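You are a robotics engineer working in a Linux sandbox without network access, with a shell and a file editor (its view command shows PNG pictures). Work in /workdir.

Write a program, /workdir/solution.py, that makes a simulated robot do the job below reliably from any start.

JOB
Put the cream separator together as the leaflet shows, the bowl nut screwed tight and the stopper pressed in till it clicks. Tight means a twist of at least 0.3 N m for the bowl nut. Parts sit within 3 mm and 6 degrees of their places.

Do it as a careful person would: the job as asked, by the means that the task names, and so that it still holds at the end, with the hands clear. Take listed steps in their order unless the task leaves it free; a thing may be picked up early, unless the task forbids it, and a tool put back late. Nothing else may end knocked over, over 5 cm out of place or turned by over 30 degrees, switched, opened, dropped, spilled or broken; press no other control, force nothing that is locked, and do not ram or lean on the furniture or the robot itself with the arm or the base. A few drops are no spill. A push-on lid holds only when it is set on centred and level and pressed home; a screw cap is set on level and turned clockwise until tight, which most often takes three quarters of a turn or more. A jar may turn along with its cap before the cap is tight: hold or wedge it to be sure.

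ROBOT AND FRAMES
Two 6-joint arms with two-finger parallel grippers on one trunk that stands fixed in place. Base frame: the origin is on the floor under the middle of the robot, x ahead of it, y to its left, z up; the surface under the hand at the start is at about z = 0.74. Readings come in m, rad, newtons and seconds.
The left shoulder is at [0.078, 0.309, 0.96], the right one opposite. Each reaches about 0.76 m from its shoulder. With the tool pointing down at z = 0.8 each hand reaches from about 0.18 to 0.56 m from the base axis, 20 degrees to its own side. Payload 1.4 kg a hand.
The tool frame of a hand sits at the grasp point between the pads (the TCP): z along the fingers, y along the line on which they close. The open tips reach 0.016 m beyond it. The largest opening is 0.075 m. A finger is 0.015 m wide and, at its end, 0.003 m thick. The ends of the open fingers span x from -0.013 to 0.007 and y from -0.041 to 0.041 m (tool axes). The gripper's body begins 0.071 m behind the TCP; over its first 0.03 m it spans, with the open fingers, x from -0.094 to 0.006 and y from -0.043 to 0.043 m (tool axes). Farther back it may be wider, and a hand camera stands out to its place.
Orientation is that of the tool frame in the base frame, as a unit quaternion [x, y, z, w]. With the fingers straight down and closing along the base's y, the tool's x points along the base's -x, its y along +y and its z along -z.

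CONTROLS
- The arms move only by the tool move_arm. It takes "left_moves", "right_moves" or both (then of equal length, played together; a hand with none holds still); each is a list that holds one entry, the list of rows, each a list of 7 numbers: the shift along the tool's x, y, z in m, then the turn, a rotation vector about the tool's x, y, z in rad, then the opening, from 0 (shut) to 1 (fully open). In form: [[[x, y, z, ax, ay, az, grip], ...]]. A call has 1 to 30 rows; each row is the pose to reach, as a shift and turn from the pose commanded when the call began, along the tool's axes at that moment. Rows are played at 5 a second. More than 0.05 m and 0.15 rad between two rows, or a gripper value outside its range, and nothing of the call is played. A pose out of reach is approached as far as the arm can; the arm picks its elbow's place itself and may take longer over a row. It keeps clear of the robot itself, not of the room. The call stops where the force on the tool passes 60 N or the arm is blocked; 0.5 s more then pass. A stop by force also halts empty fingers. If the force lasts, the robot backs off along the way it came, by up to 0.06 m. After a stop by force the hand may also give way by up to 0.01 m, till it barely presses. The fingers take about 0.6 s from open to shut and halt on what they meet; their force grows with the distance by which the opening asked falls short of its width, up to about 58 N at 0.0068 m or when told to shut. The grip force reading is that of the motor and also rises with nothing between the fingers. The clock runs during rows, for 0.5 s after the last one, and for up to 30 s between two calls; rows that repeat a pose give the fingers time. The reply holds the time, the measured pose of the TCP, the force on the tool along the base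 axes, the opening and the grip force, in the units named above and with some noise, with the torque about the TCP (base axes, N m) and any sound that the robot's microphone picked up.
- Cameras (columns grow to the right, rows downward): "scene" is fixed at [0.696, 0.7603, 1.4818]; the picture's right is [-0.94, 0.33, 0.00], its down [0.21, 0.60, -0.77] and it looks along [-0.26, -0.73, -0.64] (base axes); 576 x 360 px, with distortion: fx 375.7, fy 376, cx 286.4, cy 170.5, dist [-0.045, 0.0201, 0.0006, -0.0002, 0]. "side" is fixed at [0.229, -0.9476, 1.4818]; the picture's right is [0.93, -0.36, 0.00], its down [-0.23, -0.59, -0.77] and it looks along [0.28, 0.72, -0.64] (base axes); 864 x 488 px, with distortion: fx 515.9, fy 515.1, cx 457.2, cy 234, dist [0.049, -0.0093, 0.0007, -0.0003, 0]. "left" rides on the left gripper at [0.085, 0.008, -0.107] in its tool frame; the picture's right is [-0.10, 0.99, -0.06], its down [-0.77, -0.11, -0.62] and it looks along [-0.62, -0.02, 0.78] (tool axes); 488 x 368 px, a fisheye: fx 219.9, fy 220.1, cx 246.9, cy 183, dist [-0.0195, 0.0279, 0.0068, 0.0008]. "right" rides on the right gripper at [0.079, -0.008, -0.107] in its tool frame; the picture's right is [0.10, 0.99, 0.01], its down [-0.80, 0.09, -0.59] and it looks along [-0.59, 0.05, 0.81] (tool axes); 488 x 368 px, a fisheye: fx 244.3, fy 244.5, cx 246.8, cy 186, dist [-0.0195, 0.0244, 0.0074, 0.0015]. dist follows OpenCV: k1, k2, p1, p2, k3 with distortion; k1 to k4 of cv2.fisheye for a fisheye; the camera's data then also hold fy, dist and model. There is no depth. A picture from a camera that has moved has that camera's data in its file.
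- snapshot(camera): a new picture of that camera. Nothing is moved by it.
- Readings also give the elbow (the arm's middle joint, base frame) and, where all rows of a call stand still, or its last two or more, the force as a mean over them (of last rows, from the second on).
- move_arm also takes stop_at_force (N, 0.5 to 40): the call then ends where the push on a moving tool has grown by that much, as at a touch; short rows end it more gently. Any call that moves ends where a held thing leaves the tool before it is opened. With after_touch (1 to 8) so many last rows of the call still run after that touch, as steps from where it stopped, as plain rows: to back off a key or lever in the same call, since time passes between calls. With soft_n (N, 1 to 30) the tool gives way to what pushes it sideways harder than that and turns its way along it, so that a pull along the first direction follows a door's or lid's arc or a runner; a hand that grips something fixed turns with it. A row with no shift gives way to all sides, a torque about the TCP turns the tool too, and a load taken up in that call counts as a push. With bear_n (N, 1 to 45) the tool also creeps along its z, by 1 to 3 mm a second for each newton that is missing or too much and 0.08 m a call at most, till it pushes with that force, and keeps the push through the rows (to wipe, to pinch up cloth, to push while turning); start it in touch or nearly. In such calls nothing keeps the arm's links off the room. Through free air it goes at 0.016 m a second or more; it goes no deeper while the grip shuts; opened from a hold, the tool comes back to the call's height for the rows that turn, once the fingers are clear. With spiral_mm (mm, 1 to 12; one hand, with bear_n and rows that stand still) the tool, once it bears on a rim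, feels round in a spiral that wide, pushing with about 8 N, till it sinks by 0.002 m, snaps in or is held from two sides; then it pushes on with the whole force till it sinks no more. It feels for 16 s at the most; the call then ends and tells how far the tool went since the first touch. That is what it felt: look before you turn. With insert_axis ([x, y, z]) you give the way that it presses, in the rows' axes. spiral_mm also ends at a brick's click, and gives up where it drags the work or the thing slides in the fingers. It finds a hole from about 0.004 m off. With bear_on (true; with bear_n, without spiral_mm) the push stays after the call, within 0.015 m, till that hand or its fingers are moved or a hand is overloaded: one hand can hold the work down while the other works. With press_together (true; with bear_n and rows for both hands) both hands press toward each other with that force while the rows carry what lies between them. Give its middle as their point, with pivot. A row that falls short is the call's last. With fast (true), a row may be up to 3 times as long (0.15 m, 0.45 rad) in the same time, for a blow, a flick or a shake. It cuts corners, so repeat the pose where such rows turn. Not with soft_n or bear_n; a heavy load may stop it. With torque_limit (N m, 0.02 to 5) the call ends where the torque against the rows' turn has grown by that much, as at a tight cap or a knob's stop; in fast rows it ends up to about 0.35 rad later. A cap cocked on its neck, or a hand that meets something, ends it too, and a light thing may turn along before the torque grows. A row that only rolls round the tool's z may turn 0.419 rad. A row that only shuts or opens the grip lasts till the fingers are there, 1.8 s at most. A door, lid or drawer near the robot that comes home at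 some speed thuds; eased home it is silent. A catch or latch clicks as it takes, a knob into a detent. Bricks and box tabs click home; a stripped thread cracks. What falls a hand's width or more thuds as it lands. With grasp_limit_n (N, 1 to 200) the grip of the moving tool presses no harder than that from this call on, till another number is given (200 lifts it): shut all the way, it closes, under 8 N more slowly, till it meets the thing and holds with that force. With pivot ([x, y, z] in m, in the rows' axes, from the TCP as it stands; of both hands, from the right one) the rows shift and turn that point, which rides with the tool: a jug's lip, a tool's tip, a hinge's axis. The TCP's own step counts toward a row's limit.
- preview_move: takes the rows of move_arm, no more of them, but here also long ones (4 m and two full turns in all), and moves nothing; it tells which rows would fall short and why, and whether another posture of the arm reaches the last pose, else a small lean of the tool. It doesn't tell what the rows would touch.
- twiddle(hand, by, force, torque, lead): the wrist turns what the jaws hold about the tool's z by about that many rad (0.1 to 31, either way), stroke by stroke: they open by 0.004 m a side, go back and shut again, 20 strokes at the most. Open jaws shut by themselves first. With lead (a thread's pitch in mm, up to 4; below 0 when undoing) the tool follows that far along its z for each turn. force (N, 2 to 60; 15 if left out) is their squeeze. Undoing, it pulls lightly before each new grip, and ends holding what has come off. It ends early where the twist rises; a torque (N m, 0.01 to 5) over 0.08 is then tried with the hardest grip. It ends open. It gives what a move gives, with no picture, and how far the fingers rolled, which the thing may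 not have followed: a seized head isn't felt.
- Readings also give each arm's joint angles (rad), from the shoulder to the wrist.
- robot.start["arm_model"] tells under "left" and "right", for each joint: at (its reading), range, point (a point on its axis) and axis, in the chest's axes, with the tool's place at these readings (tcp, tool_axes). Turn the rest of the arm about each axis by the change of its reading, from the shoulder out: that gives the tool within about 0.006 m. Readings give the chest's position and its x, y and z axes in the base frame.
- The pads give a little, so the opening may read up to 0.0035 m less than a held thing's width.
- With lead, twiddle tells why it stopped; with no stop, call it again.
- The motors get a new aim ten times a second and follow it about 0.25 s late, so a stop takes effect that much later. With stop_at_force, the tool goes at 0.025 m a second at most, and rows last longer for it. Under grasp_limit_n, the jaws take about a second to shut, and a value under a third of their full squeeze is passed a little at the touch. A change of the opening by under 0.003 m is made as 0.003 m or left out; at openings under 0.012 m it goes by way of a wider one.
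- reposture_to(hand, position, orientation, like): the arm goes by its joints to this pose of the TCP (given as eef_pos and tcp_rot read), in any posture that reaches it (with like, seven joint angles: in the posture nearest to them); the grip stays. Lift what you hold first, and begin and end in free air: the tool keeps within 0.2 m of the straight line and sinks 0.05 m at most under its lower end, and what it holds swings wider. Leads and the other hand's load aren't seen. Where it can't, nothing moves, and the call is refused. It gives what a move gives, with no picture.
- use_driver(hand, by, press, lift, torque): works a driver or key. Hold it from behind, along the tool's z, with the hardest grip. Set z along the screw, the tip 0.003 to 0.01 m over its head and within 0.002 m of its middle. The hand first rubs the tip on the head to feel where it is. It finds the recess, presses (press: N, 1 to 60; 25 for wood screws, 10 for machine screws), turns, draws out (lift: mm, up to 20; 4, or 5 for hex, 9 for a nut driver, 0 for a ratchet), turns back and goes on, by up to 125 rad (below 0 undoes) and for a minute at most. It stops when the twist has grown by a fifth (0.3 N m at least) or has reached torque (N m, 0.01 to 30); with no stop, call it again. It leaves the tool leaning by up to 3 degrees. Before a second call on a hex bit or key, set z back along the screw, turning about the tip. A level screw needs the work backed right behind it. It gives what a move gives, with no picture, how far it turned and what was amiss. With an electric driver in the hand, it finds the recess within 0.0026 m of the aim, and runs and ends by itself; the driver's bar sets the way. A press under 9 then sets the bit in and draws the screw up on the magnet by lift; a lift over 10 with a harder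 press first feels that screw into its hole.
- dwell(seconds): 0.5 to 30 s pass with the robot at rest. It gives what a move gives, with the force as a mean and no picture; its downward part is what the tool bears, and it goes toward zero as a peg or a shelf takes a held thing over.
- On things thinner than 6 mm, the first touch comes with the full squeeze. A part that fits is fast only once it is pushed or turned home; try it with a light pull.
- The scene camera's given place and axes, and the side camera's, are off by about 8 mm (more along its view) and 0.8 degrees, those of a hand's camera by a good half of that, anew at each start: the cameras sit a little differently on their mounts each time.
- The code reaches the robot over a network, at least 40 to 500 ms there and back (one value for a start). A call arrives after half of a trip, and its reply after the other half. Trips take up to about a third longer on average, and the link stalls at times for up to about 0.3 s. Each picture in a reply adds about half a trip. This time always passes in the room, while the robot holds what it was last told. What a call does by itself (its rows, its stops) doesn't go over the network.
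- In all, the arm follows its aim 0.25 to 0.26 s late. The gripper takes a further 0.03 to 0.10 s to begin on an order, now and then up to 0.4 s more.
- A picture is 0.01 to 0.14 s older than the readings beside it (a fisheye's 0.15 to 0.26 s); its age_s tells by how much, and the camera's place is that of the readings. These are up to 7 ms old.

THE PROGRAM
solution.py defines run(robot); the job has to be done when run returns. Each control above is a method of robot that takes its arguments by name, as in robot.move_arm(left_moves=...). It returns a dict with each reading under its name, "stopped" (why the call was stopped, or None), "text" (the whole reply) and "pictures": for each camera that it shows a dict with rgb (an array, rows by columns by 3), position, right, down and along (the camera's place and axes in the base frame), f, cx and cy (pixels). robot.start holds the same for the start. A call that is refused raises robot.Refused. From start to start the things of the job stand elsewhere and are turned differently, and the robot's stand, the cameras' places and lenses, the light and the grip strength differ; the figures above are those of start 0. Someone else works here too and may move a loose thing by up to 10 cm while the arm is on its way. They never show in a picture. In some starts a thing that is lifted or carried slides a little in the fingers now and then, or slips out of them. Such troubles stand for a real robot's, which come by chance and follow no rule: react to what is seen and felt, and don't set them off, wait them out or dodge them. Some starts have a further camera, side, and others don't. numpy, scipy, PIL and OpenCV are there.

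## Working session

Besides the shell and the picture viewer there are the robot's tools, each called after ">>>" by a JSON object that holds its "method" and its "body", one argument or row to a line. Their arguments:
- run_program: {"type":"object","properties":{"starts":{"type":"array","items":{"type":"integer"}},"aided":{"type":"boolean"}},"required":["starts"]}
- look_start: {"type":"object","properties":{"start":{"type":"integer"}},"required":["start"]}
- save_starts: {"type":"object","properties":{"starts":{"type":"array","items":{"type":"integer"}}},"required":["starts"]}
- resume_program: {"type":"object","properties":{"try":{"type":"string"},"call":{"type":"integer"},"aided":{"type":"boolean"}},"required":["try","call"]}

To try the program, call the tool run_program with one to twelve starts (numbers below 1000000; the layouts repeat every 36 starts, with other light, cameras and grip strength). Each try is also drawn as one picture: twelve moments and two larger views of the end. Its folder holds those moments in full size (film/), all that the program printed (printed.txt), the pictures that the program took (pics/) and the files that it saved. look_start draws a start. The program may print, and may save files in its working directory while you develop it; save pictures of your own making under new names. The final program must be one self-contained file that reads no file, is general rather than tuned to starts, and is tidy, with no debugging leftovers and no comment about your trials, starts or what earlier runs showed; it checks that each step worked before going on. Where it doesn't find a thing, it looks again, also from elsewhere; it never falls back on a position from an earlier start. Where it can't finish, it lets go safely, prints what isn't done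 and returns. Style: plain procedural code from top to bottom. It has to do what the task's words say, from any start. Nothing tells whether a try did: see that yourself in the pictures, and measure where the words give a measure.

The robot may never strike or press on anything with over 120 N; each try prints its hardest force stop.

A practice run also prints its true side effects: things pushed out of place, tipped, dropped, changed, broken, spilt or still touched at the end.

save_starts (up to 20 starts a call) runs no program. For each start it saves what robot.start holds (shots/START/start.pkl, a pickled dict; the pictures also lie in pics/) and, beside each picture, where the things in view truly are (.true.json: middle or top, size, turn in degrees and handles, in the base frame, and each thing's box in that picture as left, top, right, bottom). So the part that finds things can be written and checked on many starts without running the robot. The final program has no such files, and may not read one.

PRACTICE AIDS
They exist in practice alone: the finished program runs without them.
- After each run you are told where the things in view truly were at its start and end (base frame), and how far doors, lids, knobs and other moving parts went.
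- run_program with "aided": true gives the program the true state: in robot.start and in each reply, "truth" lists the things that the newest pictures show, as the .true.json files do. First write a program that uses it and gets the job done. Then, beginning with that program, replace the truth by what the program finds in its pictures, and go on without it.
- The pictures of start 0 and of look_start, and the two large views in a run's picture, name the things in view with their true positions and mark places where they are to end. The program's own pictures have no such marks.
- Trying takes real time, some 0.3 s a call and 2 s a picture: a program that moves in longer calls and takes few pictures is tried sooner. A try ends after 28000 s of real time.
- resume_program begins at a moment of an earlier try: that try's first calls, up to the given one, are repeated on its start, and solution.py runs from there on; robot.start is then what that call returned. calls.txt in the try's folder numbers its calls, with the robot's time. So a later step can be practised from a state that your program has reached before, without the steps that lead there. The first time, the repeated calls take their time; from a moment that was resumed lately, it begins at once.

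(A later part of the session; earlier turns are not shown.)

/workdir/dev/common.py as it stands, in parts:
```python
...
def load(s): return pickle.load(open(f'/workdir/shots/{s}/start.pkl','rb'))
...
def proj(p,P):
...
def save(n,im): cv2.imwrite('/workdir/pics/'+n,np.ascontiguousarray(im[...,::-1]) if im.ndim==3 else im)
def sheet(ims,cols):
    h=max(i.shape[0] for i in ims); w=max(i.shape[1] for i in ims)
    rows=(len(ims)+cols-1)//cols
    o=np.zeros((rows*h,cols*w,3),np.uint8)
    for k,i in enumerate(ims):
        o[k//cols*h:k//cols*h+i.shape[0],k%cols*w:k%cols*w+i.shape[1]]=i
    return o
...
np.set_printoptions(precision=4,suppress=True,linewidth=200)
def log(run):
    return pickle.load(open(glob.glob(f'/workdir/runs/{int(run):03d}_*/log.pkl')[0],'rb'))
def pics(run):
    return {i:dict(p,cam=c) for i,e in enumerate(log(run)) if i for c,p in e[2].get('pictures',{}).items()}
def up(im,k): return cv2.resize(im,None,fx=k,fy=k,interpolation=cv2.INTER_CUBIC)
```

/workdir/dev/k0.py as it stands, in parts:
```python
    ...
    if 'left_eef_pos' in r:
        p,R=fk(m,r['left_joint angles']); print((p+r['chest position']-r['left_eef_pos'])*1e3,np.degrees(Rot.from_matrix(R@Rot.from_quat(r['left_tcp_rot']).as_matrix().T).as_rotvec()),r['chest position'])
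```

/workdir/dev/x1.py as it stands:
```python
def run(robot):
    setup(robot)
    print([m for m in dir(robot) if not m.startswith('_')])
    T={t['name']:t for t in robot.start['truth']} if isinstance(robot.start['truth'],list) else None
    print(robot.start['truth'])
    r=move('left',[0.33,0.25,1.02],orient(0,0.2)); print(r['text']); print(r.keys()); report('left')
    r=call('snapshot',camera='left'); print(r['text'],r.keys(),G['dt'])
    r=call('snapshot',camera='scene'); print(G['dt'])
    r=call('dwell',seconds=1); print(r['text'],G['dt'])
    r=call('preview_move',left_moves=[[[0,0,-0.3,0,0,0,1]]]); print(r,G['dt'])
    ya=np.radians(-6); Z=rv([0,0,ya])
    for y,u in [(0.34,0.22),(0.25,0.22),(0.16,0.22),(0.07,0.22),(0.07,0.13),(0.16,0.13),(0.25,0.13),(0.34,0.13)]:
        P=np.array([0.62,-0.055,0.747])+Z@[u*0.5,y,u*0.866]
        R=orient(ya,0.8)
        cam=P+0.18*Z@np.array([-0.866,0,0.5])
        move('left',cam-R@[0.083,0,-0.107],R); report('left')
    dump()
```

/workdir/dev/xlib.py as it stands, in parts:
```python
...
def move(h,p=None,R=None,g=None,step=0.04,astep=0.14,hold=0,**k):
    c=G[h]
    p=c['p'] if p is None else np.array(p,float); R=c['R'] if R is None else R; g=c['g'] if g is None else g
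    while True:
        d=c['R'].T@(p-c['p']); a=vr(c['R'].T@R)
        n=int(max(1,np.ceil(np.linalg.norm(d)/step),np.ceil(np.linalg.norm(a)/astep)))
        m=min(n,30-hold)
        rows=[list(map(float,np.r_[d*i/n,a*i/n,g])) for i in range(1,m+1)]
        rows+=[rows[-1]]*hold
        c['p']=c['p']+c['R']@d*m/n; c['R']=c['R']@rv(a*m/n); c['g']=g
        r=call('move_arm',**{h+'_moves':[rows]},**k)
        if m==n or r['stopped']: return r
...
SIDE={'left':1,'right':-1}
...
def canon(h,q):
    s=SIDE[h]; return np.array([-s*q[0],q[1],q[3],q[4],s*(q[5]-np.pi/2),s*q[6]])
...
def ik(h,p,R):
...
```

>>> {"method": "run_program", "body": {
  "starts": [3,1,4],
  "aided": true
}}

```text
start 3: the program ran to its end; ended at 306 s after 403 calls; force stops 0; side effects: none; picture: runs/006_start3/film.png
truly, at the start (base frame, m): bowl spindle middle [0.357, -0.136, 0.783], turned 57.0 degrees; cone disc middle [0.302, 0.41, 0.784], turned -96.0 degrees; cone disc middle [0.293, 0.327, 0.784], turned -96.0 degrees; cone disc middle [0.285, 0.244, 0.784], turned -96.0 degrees; cone disc middle [0.276, 0.16, 0.784], turned -96.0 degrees; cone disc middle [0.39, 0.401, 0.784], turned -96.0 degrees; cone disc middle [0.381, 0.318, 0.784], turned -96.0 degrees; brass top disc middle [0.372, 0.234, 0.79], turned -96.0 degrees; bowl hood middle [0.385, -0.218, 0.775], turned 140.0 degrees; white milk spout middle [0.237, -0.363, 0.773], turned -70.0 degrees; yellow cream spout middle [0.559, 0.357, 0.763], turned 38.0 degrees; float chamber middle [0.537, 0.12, 0.772], turned 63.0 degrees; blue float middle [0.554, 0.004, 0.76], turned -130.0 degrees; milk hopper middle [0.563, -0.259, 0.79], turned -175.0 degrees; bowl nut middle [0.234, -0.158, 0.754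], turned 88.0 degrees; black stopper middle [0.363, 0.151, 0.816], turned -96.0 degrees
truly, at the end (base frame, m): bowl spindle middle [0.357, -0.136, 0.783], turned 57.0 degrees; cone disc middle [0.302, 0.41, 0.784], turned -96.0 degrees; cone disc middle [0.293, 0.327, 0.784], turned -96.0 degrees; cone disc middle [0.285, 0.244, 0.784], turned -96.0 degrees; cone disc middle [0.276, 0.16, 0.784], turned -96.0 degrees; cone disc middle [0.39, 0.401, 0.784], turned -96.0 degrees; cone disc middle [0.381, 0.318, 0.784], turned -96.0 degrees; brass top disc middle [0.372, 0.234, 0.79], turned -96.0 degrees; bowl hood middle [0.385, -0.218, 0.775], turned 140.0 degrees; white milk spout middle [0.237, -0.363, 0.773], turned -70.0 degrees; yellow cream spout middle [0.559, 0.357, 0.763], turned 38.0 degrees; float chamber middle [0.537, 0.12, 0.772], turned 63.0 degrees; blue float middle [0.554, 0.004, 0.76], turned -130.0 degrees; milk hopper middle [0.563, -0.259, 0.79], turned -175.0 degrees; bowl nut middle [0.234, -0.158, 0.754], turned 88.0 degrees; black stopper middle [0.363, 0.151, 0.816], turned -96.0 degrees
0.0, -0.01] w 0.0749 0.0 q [0.639, 0.468, 0.0, 1.51, 1.014, 1.576, -0.009] None dt 0.6 []
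s1 0 381 t 292.7 p [ 0.3638 -0.0711  0.9103] err mm [ 0.8 -2.1  0.3] deg [-0.1242 -0.2823 -0.2533] F [-0.3, -0.6, 0.3] T [-0.03, -0.03, -0.03] w 0.0749 0.0 q [0.648, 0.468, 0.0, 1.508, 1.014, 1.576, 0.002] None dt 0.5 []
s2 1 383 t 293.8 p [ 0.3632 -0.0705  0.9106] err mm [ 0.2 -1.5 -0.9] deg [-0.2691 -0.2106 -0.2587] F [-1.7, -1.0, 0.1] T [0.0, -0.05, 0.02] w 0.0749 0.1 q [0.651, 0.468, 0.0, 1.506, 1.018, 1.576, 0.002] None dt 0.5 []
s2 2 385 t 294.8 p [ 0.3633 -0.0702  0.9121] err mm [ 0.3 -1.2 -0.9] deg [-0.2691 -0.2106 -0.2587] F [-1.9, -0.6, 0.1] T [-0.01, -0.03, 0.01] w 0.0749 0.1 q [0.651, 0.468, 0.0, 1.501, 1.023, 1.576, 0.002] None dt 0.5 []
s2 4 387 t 295.9 p [ 0.3628 -0.0706  0.9143] err mm [-0.2 -1.6 -1.7] deg [-0.3138 -0.105  -0.1476] F [-0.1, -0.3, 0.1] T [0.02, -0.05, -0.02] w 0.0749 0.1 q [0.651, 0.466, 0.0, 1.494, 1.033, 1.576, 0.002] None dt 0.5 []
s2 2 389 t 296.9 p [ 0.3638 -0.0701  0.9138] err mm [ 0.8 -1.1  0.8] deg [-0.1242 -0.2823 -0.2533] F [0.9, 0.1, 0.5] T [-0.03, 0.02, 0.0] w 0.0749 0.0 q [0.649, 0.466, 0.0, 1.496, 1.028, 1.576, 0.002] None dt 0.5 []
s2 1 391 t 298.0 p [ 0.3637 -0.0702  0.9126] err mm [ 0.7 -1.2  1.1] deg [-0.1242 -0.2823 -0.2533] F [0.3, 0.0, 0.6] T [-0.01, -0.03, -0.01] w 0.0749 0.0 q [0.649, 0.466, 0.0, 1.499, 1.025, 1.576, 0.002] None dt 0.5 []
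s2 0 393 t 299.0 p [ 0.3641 -0.0702  0.9114] err mm [ 1.1 -1.2  1.4] deg [-0.0876 -0.3905 -0.256 ] F [-0.3, 0.0, 0.2] T [-0.02, 0.0, -0.04] w 0.0749 0.0 q [0.649, 0.468, 0.0, 1.504, 1.018, 1.576, 0.002] None dt 0.5 []
s2 -1 395 t 300.1 p [ 0.3637 -0.07    0.9102] err mm [ 0.7 -1.   1.7] deg [-0.0876 -0.3905 -0.256 ] F [0.8, 0.2, 0.0] T [-0.04, -0.02, -0.02] w 0.0749 0.1 q [0.649, 0.468, 0.0, 1.51, 1.012, 1.576, 0.002] None dt 0.5 []
s2 -2 397 t 301.1 p [ 0.3638 -0.0703  0.9089] err mm [ 0.8 -1.3  1.9] deg [-0.0876 -0.3905 -0.256 ] F [-0.6, -0.8, 0.3] T [-0.01, 0.05, -0.01] w 0.0749 0.2 q [0.649, 0.468, 0.0, 1.513, 1.007, 1.576, 0.002] None dt 0.5 []
s2 -4 399 t 302.2 p [ 0.3642 -0.0699  0.9074] err mm [ 1.2 -0.9  3.4] deg [-0.0511 -0.4988 -0.2587] F [0.3, -0.2, 0.8] T [-0.02, 0.0, 0.02] w 0.0749 0.1 q [0.649, 0.468, 0.0, 1.52, 0.997, 1.576, 0.002] None dt 0.6 []
s2 0 401 t 303.2 p [ 0.3635 -0.0706  0.9103] err mm [ 0.5 -1.6  0.3] deg [-0.1242 -0.2823 -0.2533] F [0.2, -0.9, -0.9] T [-0.05, -0.04, -0.02] w 0.0749 0.0 q [0.649, 0.468, 0.0, 1.508, 1.014, 1.576, 0.002] None dt 0.6 []

start 1: the program ran to its end; ended at 318 s after 402 calls; force stops 0; side effects: none; picture: runs/006_start1/film.png
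truly, at the start (base frame, m): bowl spindle middle [0.297, -0.041, 0.764], turned -8.0 degrees; cone disc middle [0.345, 0.277, 0.765], turned -93.0 degrees; cone disc middle [0.341, 0.203, 0.765], turned -93.0 degrees; cone disc middle [0.337, 0.129, 0.765], turned -93.0 degrees; cone disc middle [0.333, 0.055, 0.765], turned -93.0 degrees; cone disc middle [0.423, 0.272, 0.765], turned -93.0 degrees; cone disc middle [0.419, 0.198, 0.765], turned -93.0 degrees; brass top disc middle [0.414, 0.125, 0.771], turned -93.0 degrees; bowl hood middle [0.385, -0.256, 0.757], turned -154.0 degrees; white milk spout middle [0.597, 0.319, 0.755], turned 2.0 degrees; yellow cream spout middle [0.326, -0.429, 0.747], turned 71.0 degrees; float chamber middle [0.577, 0.045, 0.754], turned -113.0 degrees; blue float middle [0.576, -0.292, 0.744], turned 22.0 degrees; milk hopper middle [0.553, -0.461, 0.77], turned 180.0 degrees; bowl nut middle [0.298, -0.192, 0.738], turned 138.0 degrees; black stopper middle [0.41, 0.051, 0.793], turned -93.0 degrees
truly, at the end (base frame, m): bowl spindle middle [0.297, -0.041, 0.764], turned -8.0 degrees; cone disc middle [0.345, 0.277, 0.765], turned -93.0 degrees; cone disc middle [0.341, 0.203, 0.765], turned -93.0 degrees; cone disc middle [0.337, 0.129, 0.765], turned -93.0 degrees; cone disc middle [0.333, 0.055, 0.765], turned -93.0 degrees; cone disc middle [0.423, 0.272, 0.765], turned -93.0 degrees; cone disc middle [0.419, 0.198, 0.765], turned -93.0 degrees; brass top disc middle [0.414, 0.125, 0.771], turned -93.0 degrees; bowl hood middle [0.385, -0.256, 0.757], turned -154.0 degrees; white milk spout middle [0.597, 0.319, 0.755], turned 2.0 degrees; yellow cream spout middle [0.326, -0.429, 0.747], turned 71.0 degrees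; float chamber middle [0.577, 0.045, 0.754], turned -113.0 degrees; blue float middle [0.576, -0.292, 0.744], turned 22.0 degrees; milk hopper middle [0.553, -0.461, 0.77], turned 180.0 degrees; bowl nut middle [0.298, -0.192, 0.738], turned 138.0 degrees; black stopper middle [0.41, 0.051, 0.793], turned -93.0 degrees
8, -1.3] T [0.01, -0.05, 0.03] w 0.0749 0.1 q [0.347, 0.44, 0.0, 1.548, 1.004, 1.574, -0.007] None dt 0.5 []
s1 0 380 t 305.3 p [ 0.4098 -0.1707  0.91  ] err mm [-0.2 -1.7  0. ] deg [-0.113  -0.1611 -0.2103] F [1.4, 0.0, 1.0] T [-0.01, 0.02, -0.01] w 0.0749 0.1 q [0.356, 0.438, 0.0, 1.552, 1.0, 1.574, 0.002] None dt 0.5 []
s2 1 382 t 306.4 p [ 0.409  -0.1708  0.9103] err mm [-1.  -1.8 -1.2] deg [-0.2661  0.0434 -0.2157] F [1.1, 0.4, -0.3] T [0.03, 0.02, 0.07] w 0.0749 0.1 q [0.356, 0.438, 0.0, 1.552, 1.004, 1.574, 0.002] None dt 0.5 []
s2 2 384 t 307.4 p [ 0.4083 -0.1698  0.9108] err mm [-1.7 -0.8 -2.2] deg [-0.2865  0.1558 -0.2142] F [-0.5, 0.4, -0.6] T [-0.01, -0.01, 0.02] w 0.0749 0.1 q [0.358, 0.438, 0.0, 1.55, 1.007, 1.574, 0.003] None dt 0.5 []
s2 4 386 t 308.5 p [ 0.4082 -0.1701  0.9139] err mm [-1.8 -1.1 -2.1] deg [-0.2865  0.1558 -0.2142] F [-0.2, 0.5, -0.7] T [-0.04, 0.0, 0.05] w 0.0749 0.2 q [0.358, 0.436, 0.0, 1.539, 1.019, 1.574, 0.003] None dt 0.5 []
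s2 2 388 t 309.5 p [ 0.4095 -0.17    0.9132] err mm [-0.5 -1.   0.2] deg [-0.1334 -0.0487 -0.2088] F [0.6, 1.7, 1.4] T [-0.02, 0.03, 0.04] w 0.0749 0.1 q [0.358, 0.436, 0.0, 1.539, 1.014, 1.574, 0.003] None dt 0.5 []
s2 1 390 t 310.6 p [ 0.4098 -0.1703  0.9121] err mm [-0.2 -1.3  0.6] deg [-0.113  -0.1611 -0.2103] F [0.1, -0.5, 0.1] T [0.01, 0.03, 0.02] w 0.0749 0.0 q [0.356, 0.436, 0.0, 1.545, 1.009, 1.574, 0.003] None dt 0.6 []
s2 0 392 t 311.7 p [ 0.4105 -0.1695  0.9117] err mm [ 0.5 -0.5  1.7] deg [-0.0708 -0.3946 -0.1932] F [1.2, 0.3, 0.7] T [-0.03, 0.01, 0.01] w 0.0749 0.1 q [0.358, 0.436, 0.0, 1.546, 1.004, 1.574, 0.003] None dt 0.5 []
s2 -1 394 t 312.7 p [ 0.4098 -0.1697  0.9102] err mm [-0.2 -0.7  1.7] deg [-0.0912 -0.2822 -0.1917] F [-0.5, -0.1, 0.8] T [0.03, 0.05, -0.01] w 0.0749 0.0 q [0.358, 0.436, 0.0, 1.553, 0.998, 1.574, 0.003] None dt 0.6 []
s2 -2 396 t 313.8 p [ 0.4094 -0.1702  0.9084] err mm [-0.6 -1.2  1.4] deg [-0.0912 -0.2822 -0.1917] F [-0.1, 1.2, 1.6] T [0.0, 0.0, 0.0] w 0.0749 0.0 q [0.358, 0.436, 0.0, 1.56, 0.991, 1.574, 0.003] None dt 0.6 []
s2 -4 398 t 314.8 p [ 0.4105 -0.1698  0.9059] err mm [ 0.5 -0.8  1.9] deg [-0.0708 -0.3946 -0.1932] F [1.1, 0.3, 0.0] T [0.0, 0.03, -0.01] w 0.0749 0.1 q [0.358, 0.44, 0.0, 1.566, 0.981, 1.574, 0.003] None dt 0.5 []
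s2 0 400 t 315.8 p [ 0.4083 -0.1704  0.9079] err mm [-1.7 -1.4 -2.1] deg [-0.2661  0.0434 -0.2157] F [-0.9, -0.7, -0.8] T [-0.02, 0.02, -0.02] w 0.0749 0.1 q [0.358, 0.44, 0.0, 1.559, 0.998, 1.574, 0.003] None dt 0.5 []

start 4: the program ran to its end; ended at 365 s after 401 calls; force stops 0; side effects: none; picture: runs/006_start4/film.png
truly, at the start (base frame, m): bowl spindle middle [0.335, -0.114, 0.776], turned 152.0 degrees; cone disc middle [0.357, 0.402, 0.777], turned -92.0 degrees; cone disc middle [0.355, 0.325, 0.777], turned -92.0 degrees; cone disc middle [0.353, 0.248, 0.777], turned -92.0 degrees; cone disc middle [0.35, 0.171, 0.777], turned -92.0 degrees; cone disc middle [0.438, 0.4, 0.777], turned -92.0 degrees; cone disc middle [0.436, 0.323, 0.777], turned -92.0 degrees; brass top disc middle [0.433, 0.246, 0.783], turned -92.0 degrees; bowl hood middle [0.615, -0.039, 0.769], turned -93.0 degrees; white milk spout middle [0.397, -0.428, 0.767], turned -111.0 degrees; yellow cream spout middle [0.57, 0.374, 0.758], turned -50.0 degrees; float chamber middle [0.611, 0.149, 0.766], turned -23.0 degrees; blue float middle [0.33, -0.039, 0.755], turned 115.0 degrees; milk hopper middle [0.666, -0.26, 0.782], turned 126.0 degrees; bowl nut middle [0.326, 0.081, 0.749], turned -17.0 degrees; black stopper middle [0.431, 0.169, 0.806], turned -92.0 degrees
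truly, at the end (base frame, m): bowl spindle middle [0.335, -0.114, 0.776], turned 152.0 degrees; cone disc middle [0.357, 0.402, 0.777], turned -92.0 degrees; cone disc middle [0.355, 0.325, 0.777], turned -92.0 degrees; cone disc middle [0.353, 0.248, 0.777], turned -92.0 degrees; cone disc middle [0.35, 0.171, 0.777], turned -92.0 degrees; cone disc middle [0.438, 0.4, 0.777], turned -92.0 degrees; cone disc middle [0.436, 0.323, 0.777], turned -92.0 degrees; brass top disc middle [0.433, 0.246, 0.783], turned -92.0 degrees; bowl hood middle [0.615, -0.039, 0.769], turned -93.0 degrees; white milk spout middle [0.397, -0.428, 0.767], turned -111.0 degrees; yellow cream spout middle [0.57, 0.374, 0.758], turned -50.0 degrees; float chamber middle [0.611, 0.149, 0.766], turned -23.0 degrees; blue float middle [0.33, -0.039, 0.755], turned 115.0 degrees; milk hopper middle [0.666, -0.26, 0.782], turned 126.0 degrees; bowl nut middle [0.326, 0.081, 0.749], turned -17.0 degrees; black stopper middle [0.431, 0.169, 0.806], turned -92.0 degrees
, -0.06, -0.01] w 0.0749 0.2 q [0.581, 0.759, 0.0, 1.037, 1.196, 1.573, -0.009] None dt 0.5 []
s1 0 379 t 349.3 p [ 0.432  -0.0527  0.911 ] err mm [ 1.  -1.7  1. ] deg [-0.1438 -0.201  -0.1785] F [-0.3, 0.1, -0.2] T [-0.01, 0.02, 0.01] w 0.0749 0.1 q [0.588, 0.759, 0.0, 1.038, 1.194, 1.574, 0.0] None dt 0.6 []
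s2 1 381 t 350.6 p [ 0.4316 -0.0531  0.9118] err mm [ 0.6 -2.1  0.3] deg [-0.2104  0.0177 -0.1735] F [-1.7, -1.2, -0.3] T [-0.02, 0.01, -0.01] w 0.0749 0.0 q [0.588, 0.759, 0.0, 1.035, 1.199, 1.574, -0.002] None dt 0.5 []
s2 2 383 t 351.8 p [ 0.432  -0.0529  0.9133] err mm [ 1.  -1.9  0.3] deg [-0.1771 -0.0916 -0.176 ] F [-0.8, -2.0, 0.3] T [-0.04, -0.02, 0.03] w 0.0749 0.1 q [0.588, 0.759, 0.0, 1.028, 1.204, 1.574, -0.002] None dt 0.5 []
s2 4 385 t 353.2 p [ 0.4314 -0.0532  0.916 ] err mm [ 0.4 -2.2  0. ] deg [-0.2104  0.0177 -0.1735] F [-0.5, -1.5, -0.8] T [-0.01, -0.03, 0.04] w 0.0749 0.0 q [0.588, 0.759, 0.0, 1.018, 1.216, 1.574, -0.002] None dt 0.5 []
s2 2 387 t 354.5 p [ 0.4323 -0.0527  0.9148] err mm [ 1.3 -1.7  1.8] deg [-0.0012 -0.277  -0.1727] F [1.2, 0.4, 0.6] T [-0.03, -0.04, 0.02] w 0.0749 0.1 q [0.588, 0.759, 0.0, 1.023, 1.208, 1.574, -0.002] None dt 0.6 []
s2 1 389 t 355.8 p [ 0.4322 -0.0526  0.9136] err mm [ 1.2 -1.6  2.1] deg [-0.0012 -0.277  -0.1727] F [0.5, -0.1, 0.2] T [0.0, 0.04, 0.03] w 0.0749 0.1 q [0.588, 0.759, 0.0, 1.028, 1.203, 1.574, -0.002] None dt 0.5 []
s2 0 391 t 357.0 p [ 0.4319 -0.0528  0.9119] err mm [ 0.9 -1.8  1.9] deg [-0.1438 -0.201  -0.1785] F [0.9, 0.0, 0.9] T [-0.03, -0.01, -0.01] w 0.0749 0.0 q [0.588, 0.759, 0.0, 1.035, 1.196, 1.574, -0.002] None dt 0.5 []
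s2 -1 393 t 358.3 p [ 0.4315 -0.053   0.9096] err mm [ 0.5 -2.   1.1] deg [-0.1771 -0.0916 -0.176 ] F [-0.5, -0.3, 1.1] T [0.0, -0.03, 0.02] w 0.0749 0.1 q [0.588, 0.759, 0.0, 1.044, 1.19, 1.574, -0.002] None dt 0.5 []
s2 -2 395 t 359.6 p [ 0.4314 -0.052   0.9092] err mm [ 0.4 -1.   2.2] deg [-0.152  -0.2034 -0.0691] F [-3.8, -1.8, -0.6] T [0.0, -0.01, -0.02] w 0.0749 0.1 q [0.59, 0.759, 0.0, 1.044, 1.187, 1.574, 0.0] None dt 0.5 []
s2 -4 397 t 361.0 p [ 0.432  -0.0511  0.9076] err mm [ 1.  -0.1  3.6] deg [ 0.0239 -0.3887 -0.0659] F [-0.5, 0.1, 1.4] T [-0.03, 0.04, 0.01] w 0.0749 0.1 q [0.59, 0.757, 0.0, 1.052, 1.176, 1.574, 0.0] None dt 0.5 []
s2 0 399 t 362.2 p [ 0.4313 -0.0518  0.9103] err mm [ 0.3 -0.8  0.3] deg [-0.1853 -0.0941 -0.0666] F [-1.8, -2.1, -0.3] T [0.02, 0.0, 0.0] w 0.0749 0.0 q [0.59, 0.761, 0.0, 1.038, 1.192, 1.574, 0.0] None dt 0.6 []
```

```bash
cd /workdir/dev; grep -h "short\|reach" ../runs/006_start*/printed.txt | cut -c1-260 | head -12; python3 - <<'E'
import re
s=open('common.py').read()
s=s.replace("""def log(run):
    return pickle.load(open(glob.glob(f'/workdir/runs/{int(run):03d}_*/log.pkl')[0],'rb'))
def pics(run):
    return {i:dict(p,cam=c) for i,e in enumerate(log(run)) if i""","""def log(run,s='*'):
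    return pickle.load(open(glob.glob(f'/workdir/runs/{int(run):03d}_start{s}/log.pkl')[0],'rb'))
def pics(run,s='*'):
    return {i:dict(p,cam=c) for i,e in enumerate(log(run,s)) if i""")
open('common.py','w').write(s)
from edge import *
from xlib import ik
L=log(6,3)
n=0
for i,(nm,k,r,c) in enumerate(L):
    if nm=='move_arm' and 'left_moves' in k:
        n+=1
        if n>38 and n<72:
            a=ik('left',c['left']['p'],c['left']['R']); b=canon('left',r['left_joint angles'])
            print(i,np.round((a-prev)*1e3).astype(int),np.round((b-a)*1e3).astype(int))
        prev=ik('left',c['left']['p'],c['left']['R'])
E
du -sh ../runs; df -h /workdir | tail -1
```

```text
every row is in reach
[ 0.2304 -0.3692  0.9379] right hand would fall short: row 6 (row 6: the arm would meet the robot's body; short by 0.006 m and 0.017 rad; no clear posture reaches the last pose from here; it does with the tool turned by [-0.209, 0.122, -0.105] rad about the ba
[ 0.2848 -0.0622  0.9417] right hand would fall short: row 2, 3, 4, 5, 6 (row 2: joint 6 at its end (1 is at the shoulder); short by 0.036 m and 0.454 rad; another posture of the arm reaches the last pose)
every row is in reach
every row is in reach
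[ 0.1981 -0.3058  0.9379] right hand would fall short: row 5, 6 (row 5: the arm would meet the robot's body; short by 0.011 m and 0.035 rad; no clear posture reaches the last pose from here; it does with the tool turned by [0.0, 0.244, 0.087] rad about the bas
[ 0.2079 -0.2911  0.9094] right hand would fall short: row 4, 5, 6 (row 4: the arm would meet the robot's body; short by 0.007 m and 0.122 rad; no clear posture reaches the last pose from here; it does with the tool turned by [-0.367, 0.297, -0.244] rad about 
[0.2336 0.027  0.9417] right hand would fall short: row 2, 3, 4, 5, 6 (row 2: joint 6 at its end (1 is at the shoulder); short by 0.037 m and 0.489 rad; another posture of the arm reaches the last pose)
every row is in reach
every row is in reach
[0.3028 0.0492 0.9417] right hand would fall short: row 2, 3, 4, 5, 6 (row 2: joint 6 at its end (1 is at the shoulder); short by 0.036 m and 0.471 rad; another posture of the arm reaches the last pose)
every row is in reach
115 [ 1116 -1254  1085  -338  -234  1730] [  5   2  -2  -2  -5 -13]
118 [ -130  1080  -713  -200  -408 -1398] [ 4  1  0 -2  0  0]
121 [ 228  507 -836  682  379 -186] [-5  0 -3 -2  0  6]
124 [ 615 -989 1228 -432 -461 1015] [-9 10 -5 -1  6  2]
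127 [-347  550 -529 -166  260 -712] [ 3 -6  9 -3 -5  0]
130 [-211 -298  224  174  -21  110] [ 1 11 -6  0  0 -1]
133 [  -3    6 -121   55   28 -156] [ 1  3  2  0 -1  4]
136 [-753  -88   35  409  416 1486] [-1  0  3  1  0  6]
138 [  299   383  -324  -209  -303 -1568] [ 0 -1  3 -1 -2  2]
139 [   0   31  165 -195    0    0] [ 0 -2 -3  0  0  2]
141 [ 0  6 -7  1  0  0] [ 0  2  2 -2  0  2]
143 [ 0  6 -7  1  0  0] [ 0 -1  2 -1  0  2]
145 [  0  11 -13   2   0   0] [ 0 -1  2 -2  0  2]
147 [  0 -11  13  -2   0   0] [ 0  8 -9  0  0  2]
149 [ 0 -6  7 -1  0  0] [ 0  7 -3  0  0  2]
151 [ 0 -6  7 -1  0  0] [ 0  7 -3  3  0  2]
153 [ 0 -6  7 -1  0  0] [ 0  6 -3  3  0  2]
155 [ 0 -6  7 -1  0  0] [ 0  5 -1  0  0  2]
157 [  0 -11  13  -2   0   0] [ 0  6 -3  2  0  2]
159 [  0  22 -26   4   0   0] [-2 -4  6 -2  0  2]
161 [ 5  0  0  0 -1 -5] [-3 -4  4 -2  1  5]
163 [ 5  0  0  0 -1 -5] [-2 -4  4 -3  2  6]
165 [ 9  0  0  0 -1 -9] [-2 -4  4 -3  3  4]
167 [-9  0  0  0  1  9] [ 3 -4  4 -3  2 -1]
169 [-5  0  0  0  1  5] [ 4 -4  3 -2  1  0]
171 [-5  0  0  0  1  5] [ 4 -4  3 -2  0 -2]
173 [-5  0  0  0  1  5] [ 5 -4  3  0  0 -3]
175 [-5  0  0  0  1  5] [ 4 -4  3 -1 -1 -2]
177 [-9  0  0  0  1  9] [ 2 -4  3  1 -3 -1]
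179 [ 18   0   0   0  -3 -18] [-2 -4  3  0  0  3]
181 [ 0 -1 -4  6  0  0] [-2 -2  3 -1  0  3]
183 [ 0 -1 -4  6  0  0] [-2 -1  3 -2  0  3]
185 [ 0 -3 -9 12  0  0] [ 0  2  8 -3  0  2]
440M	../runs
/dev/vda        252G  2.0G   80G   3% /
```

```bash
cd /workdir/dev; python3 - <<'E'
from edge import *
ims=[]
for s in (3,1,4):
    P=pics(6,s)
    for h in SIDE:
        A=np.array([p['rgb'] for p in P.values() if p['cam']==h][:45]).astype(np.float32)
        m=A.mean(0); 
        p=[p for p in P.values() if p['cam']==h][0]
        st=load(s); q=st['pictures'][h]; R=Rot.from_quat(st[h+'_tcp_rot']).as_matrix(); t=np.array(st[h+'_eef_pos'])
        im=up(np.clip((m/255)**0.7*300,0,255).astype(np.uint8),2)
        print(s,h,R.T@(q['position']-t),R.T@q['along'],R.T@q['right'])
        for y in(-.0375,0,.0375):
            for z in(0,0.016,-0.03):
                u,v=(proj(q,t+R@[0,y,z])+.5)*2-.5; cv2.circle(im,(int(u),int(v)),2,(255,0,255),-1)
        ims.append(im[::-1,::-1][:560,40:-40])
save('a.png',sheet(ims,2))
E
```

```text
3 left [ 0.0797  0.0044 -0.1058] [-0.6408 -0.1237  0.7576] [-0.0896  0.9923  0.0862]
3 right [ 0.08   -0.0128 -0.1045] [-0.5438  0.1161  0.8312] [ 0.1058  0.9919 -0.0693]
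1 left [ 0.0798  0.0102 -0.1046] [-0.5429 -0.1195  0.8313] [-0.1613  0.9862  0.0365]
1 right [ 0.0771 -0.0101 -0.104 ] [-0.5714  0.0857  0.8161] [ 0.0697  0.996  -0.0558]
4 left [ 0.0801  0.0087 -0.1033] [-0.6718 -0.0021  0.7408] [-0.0718  0.9955 -0.0623]
4 right [ 0.0809 -0.0071 -0.104 ] [-0.5428  0.036   0.8391] [ 0.0616  0.9981 -0.0029]
```

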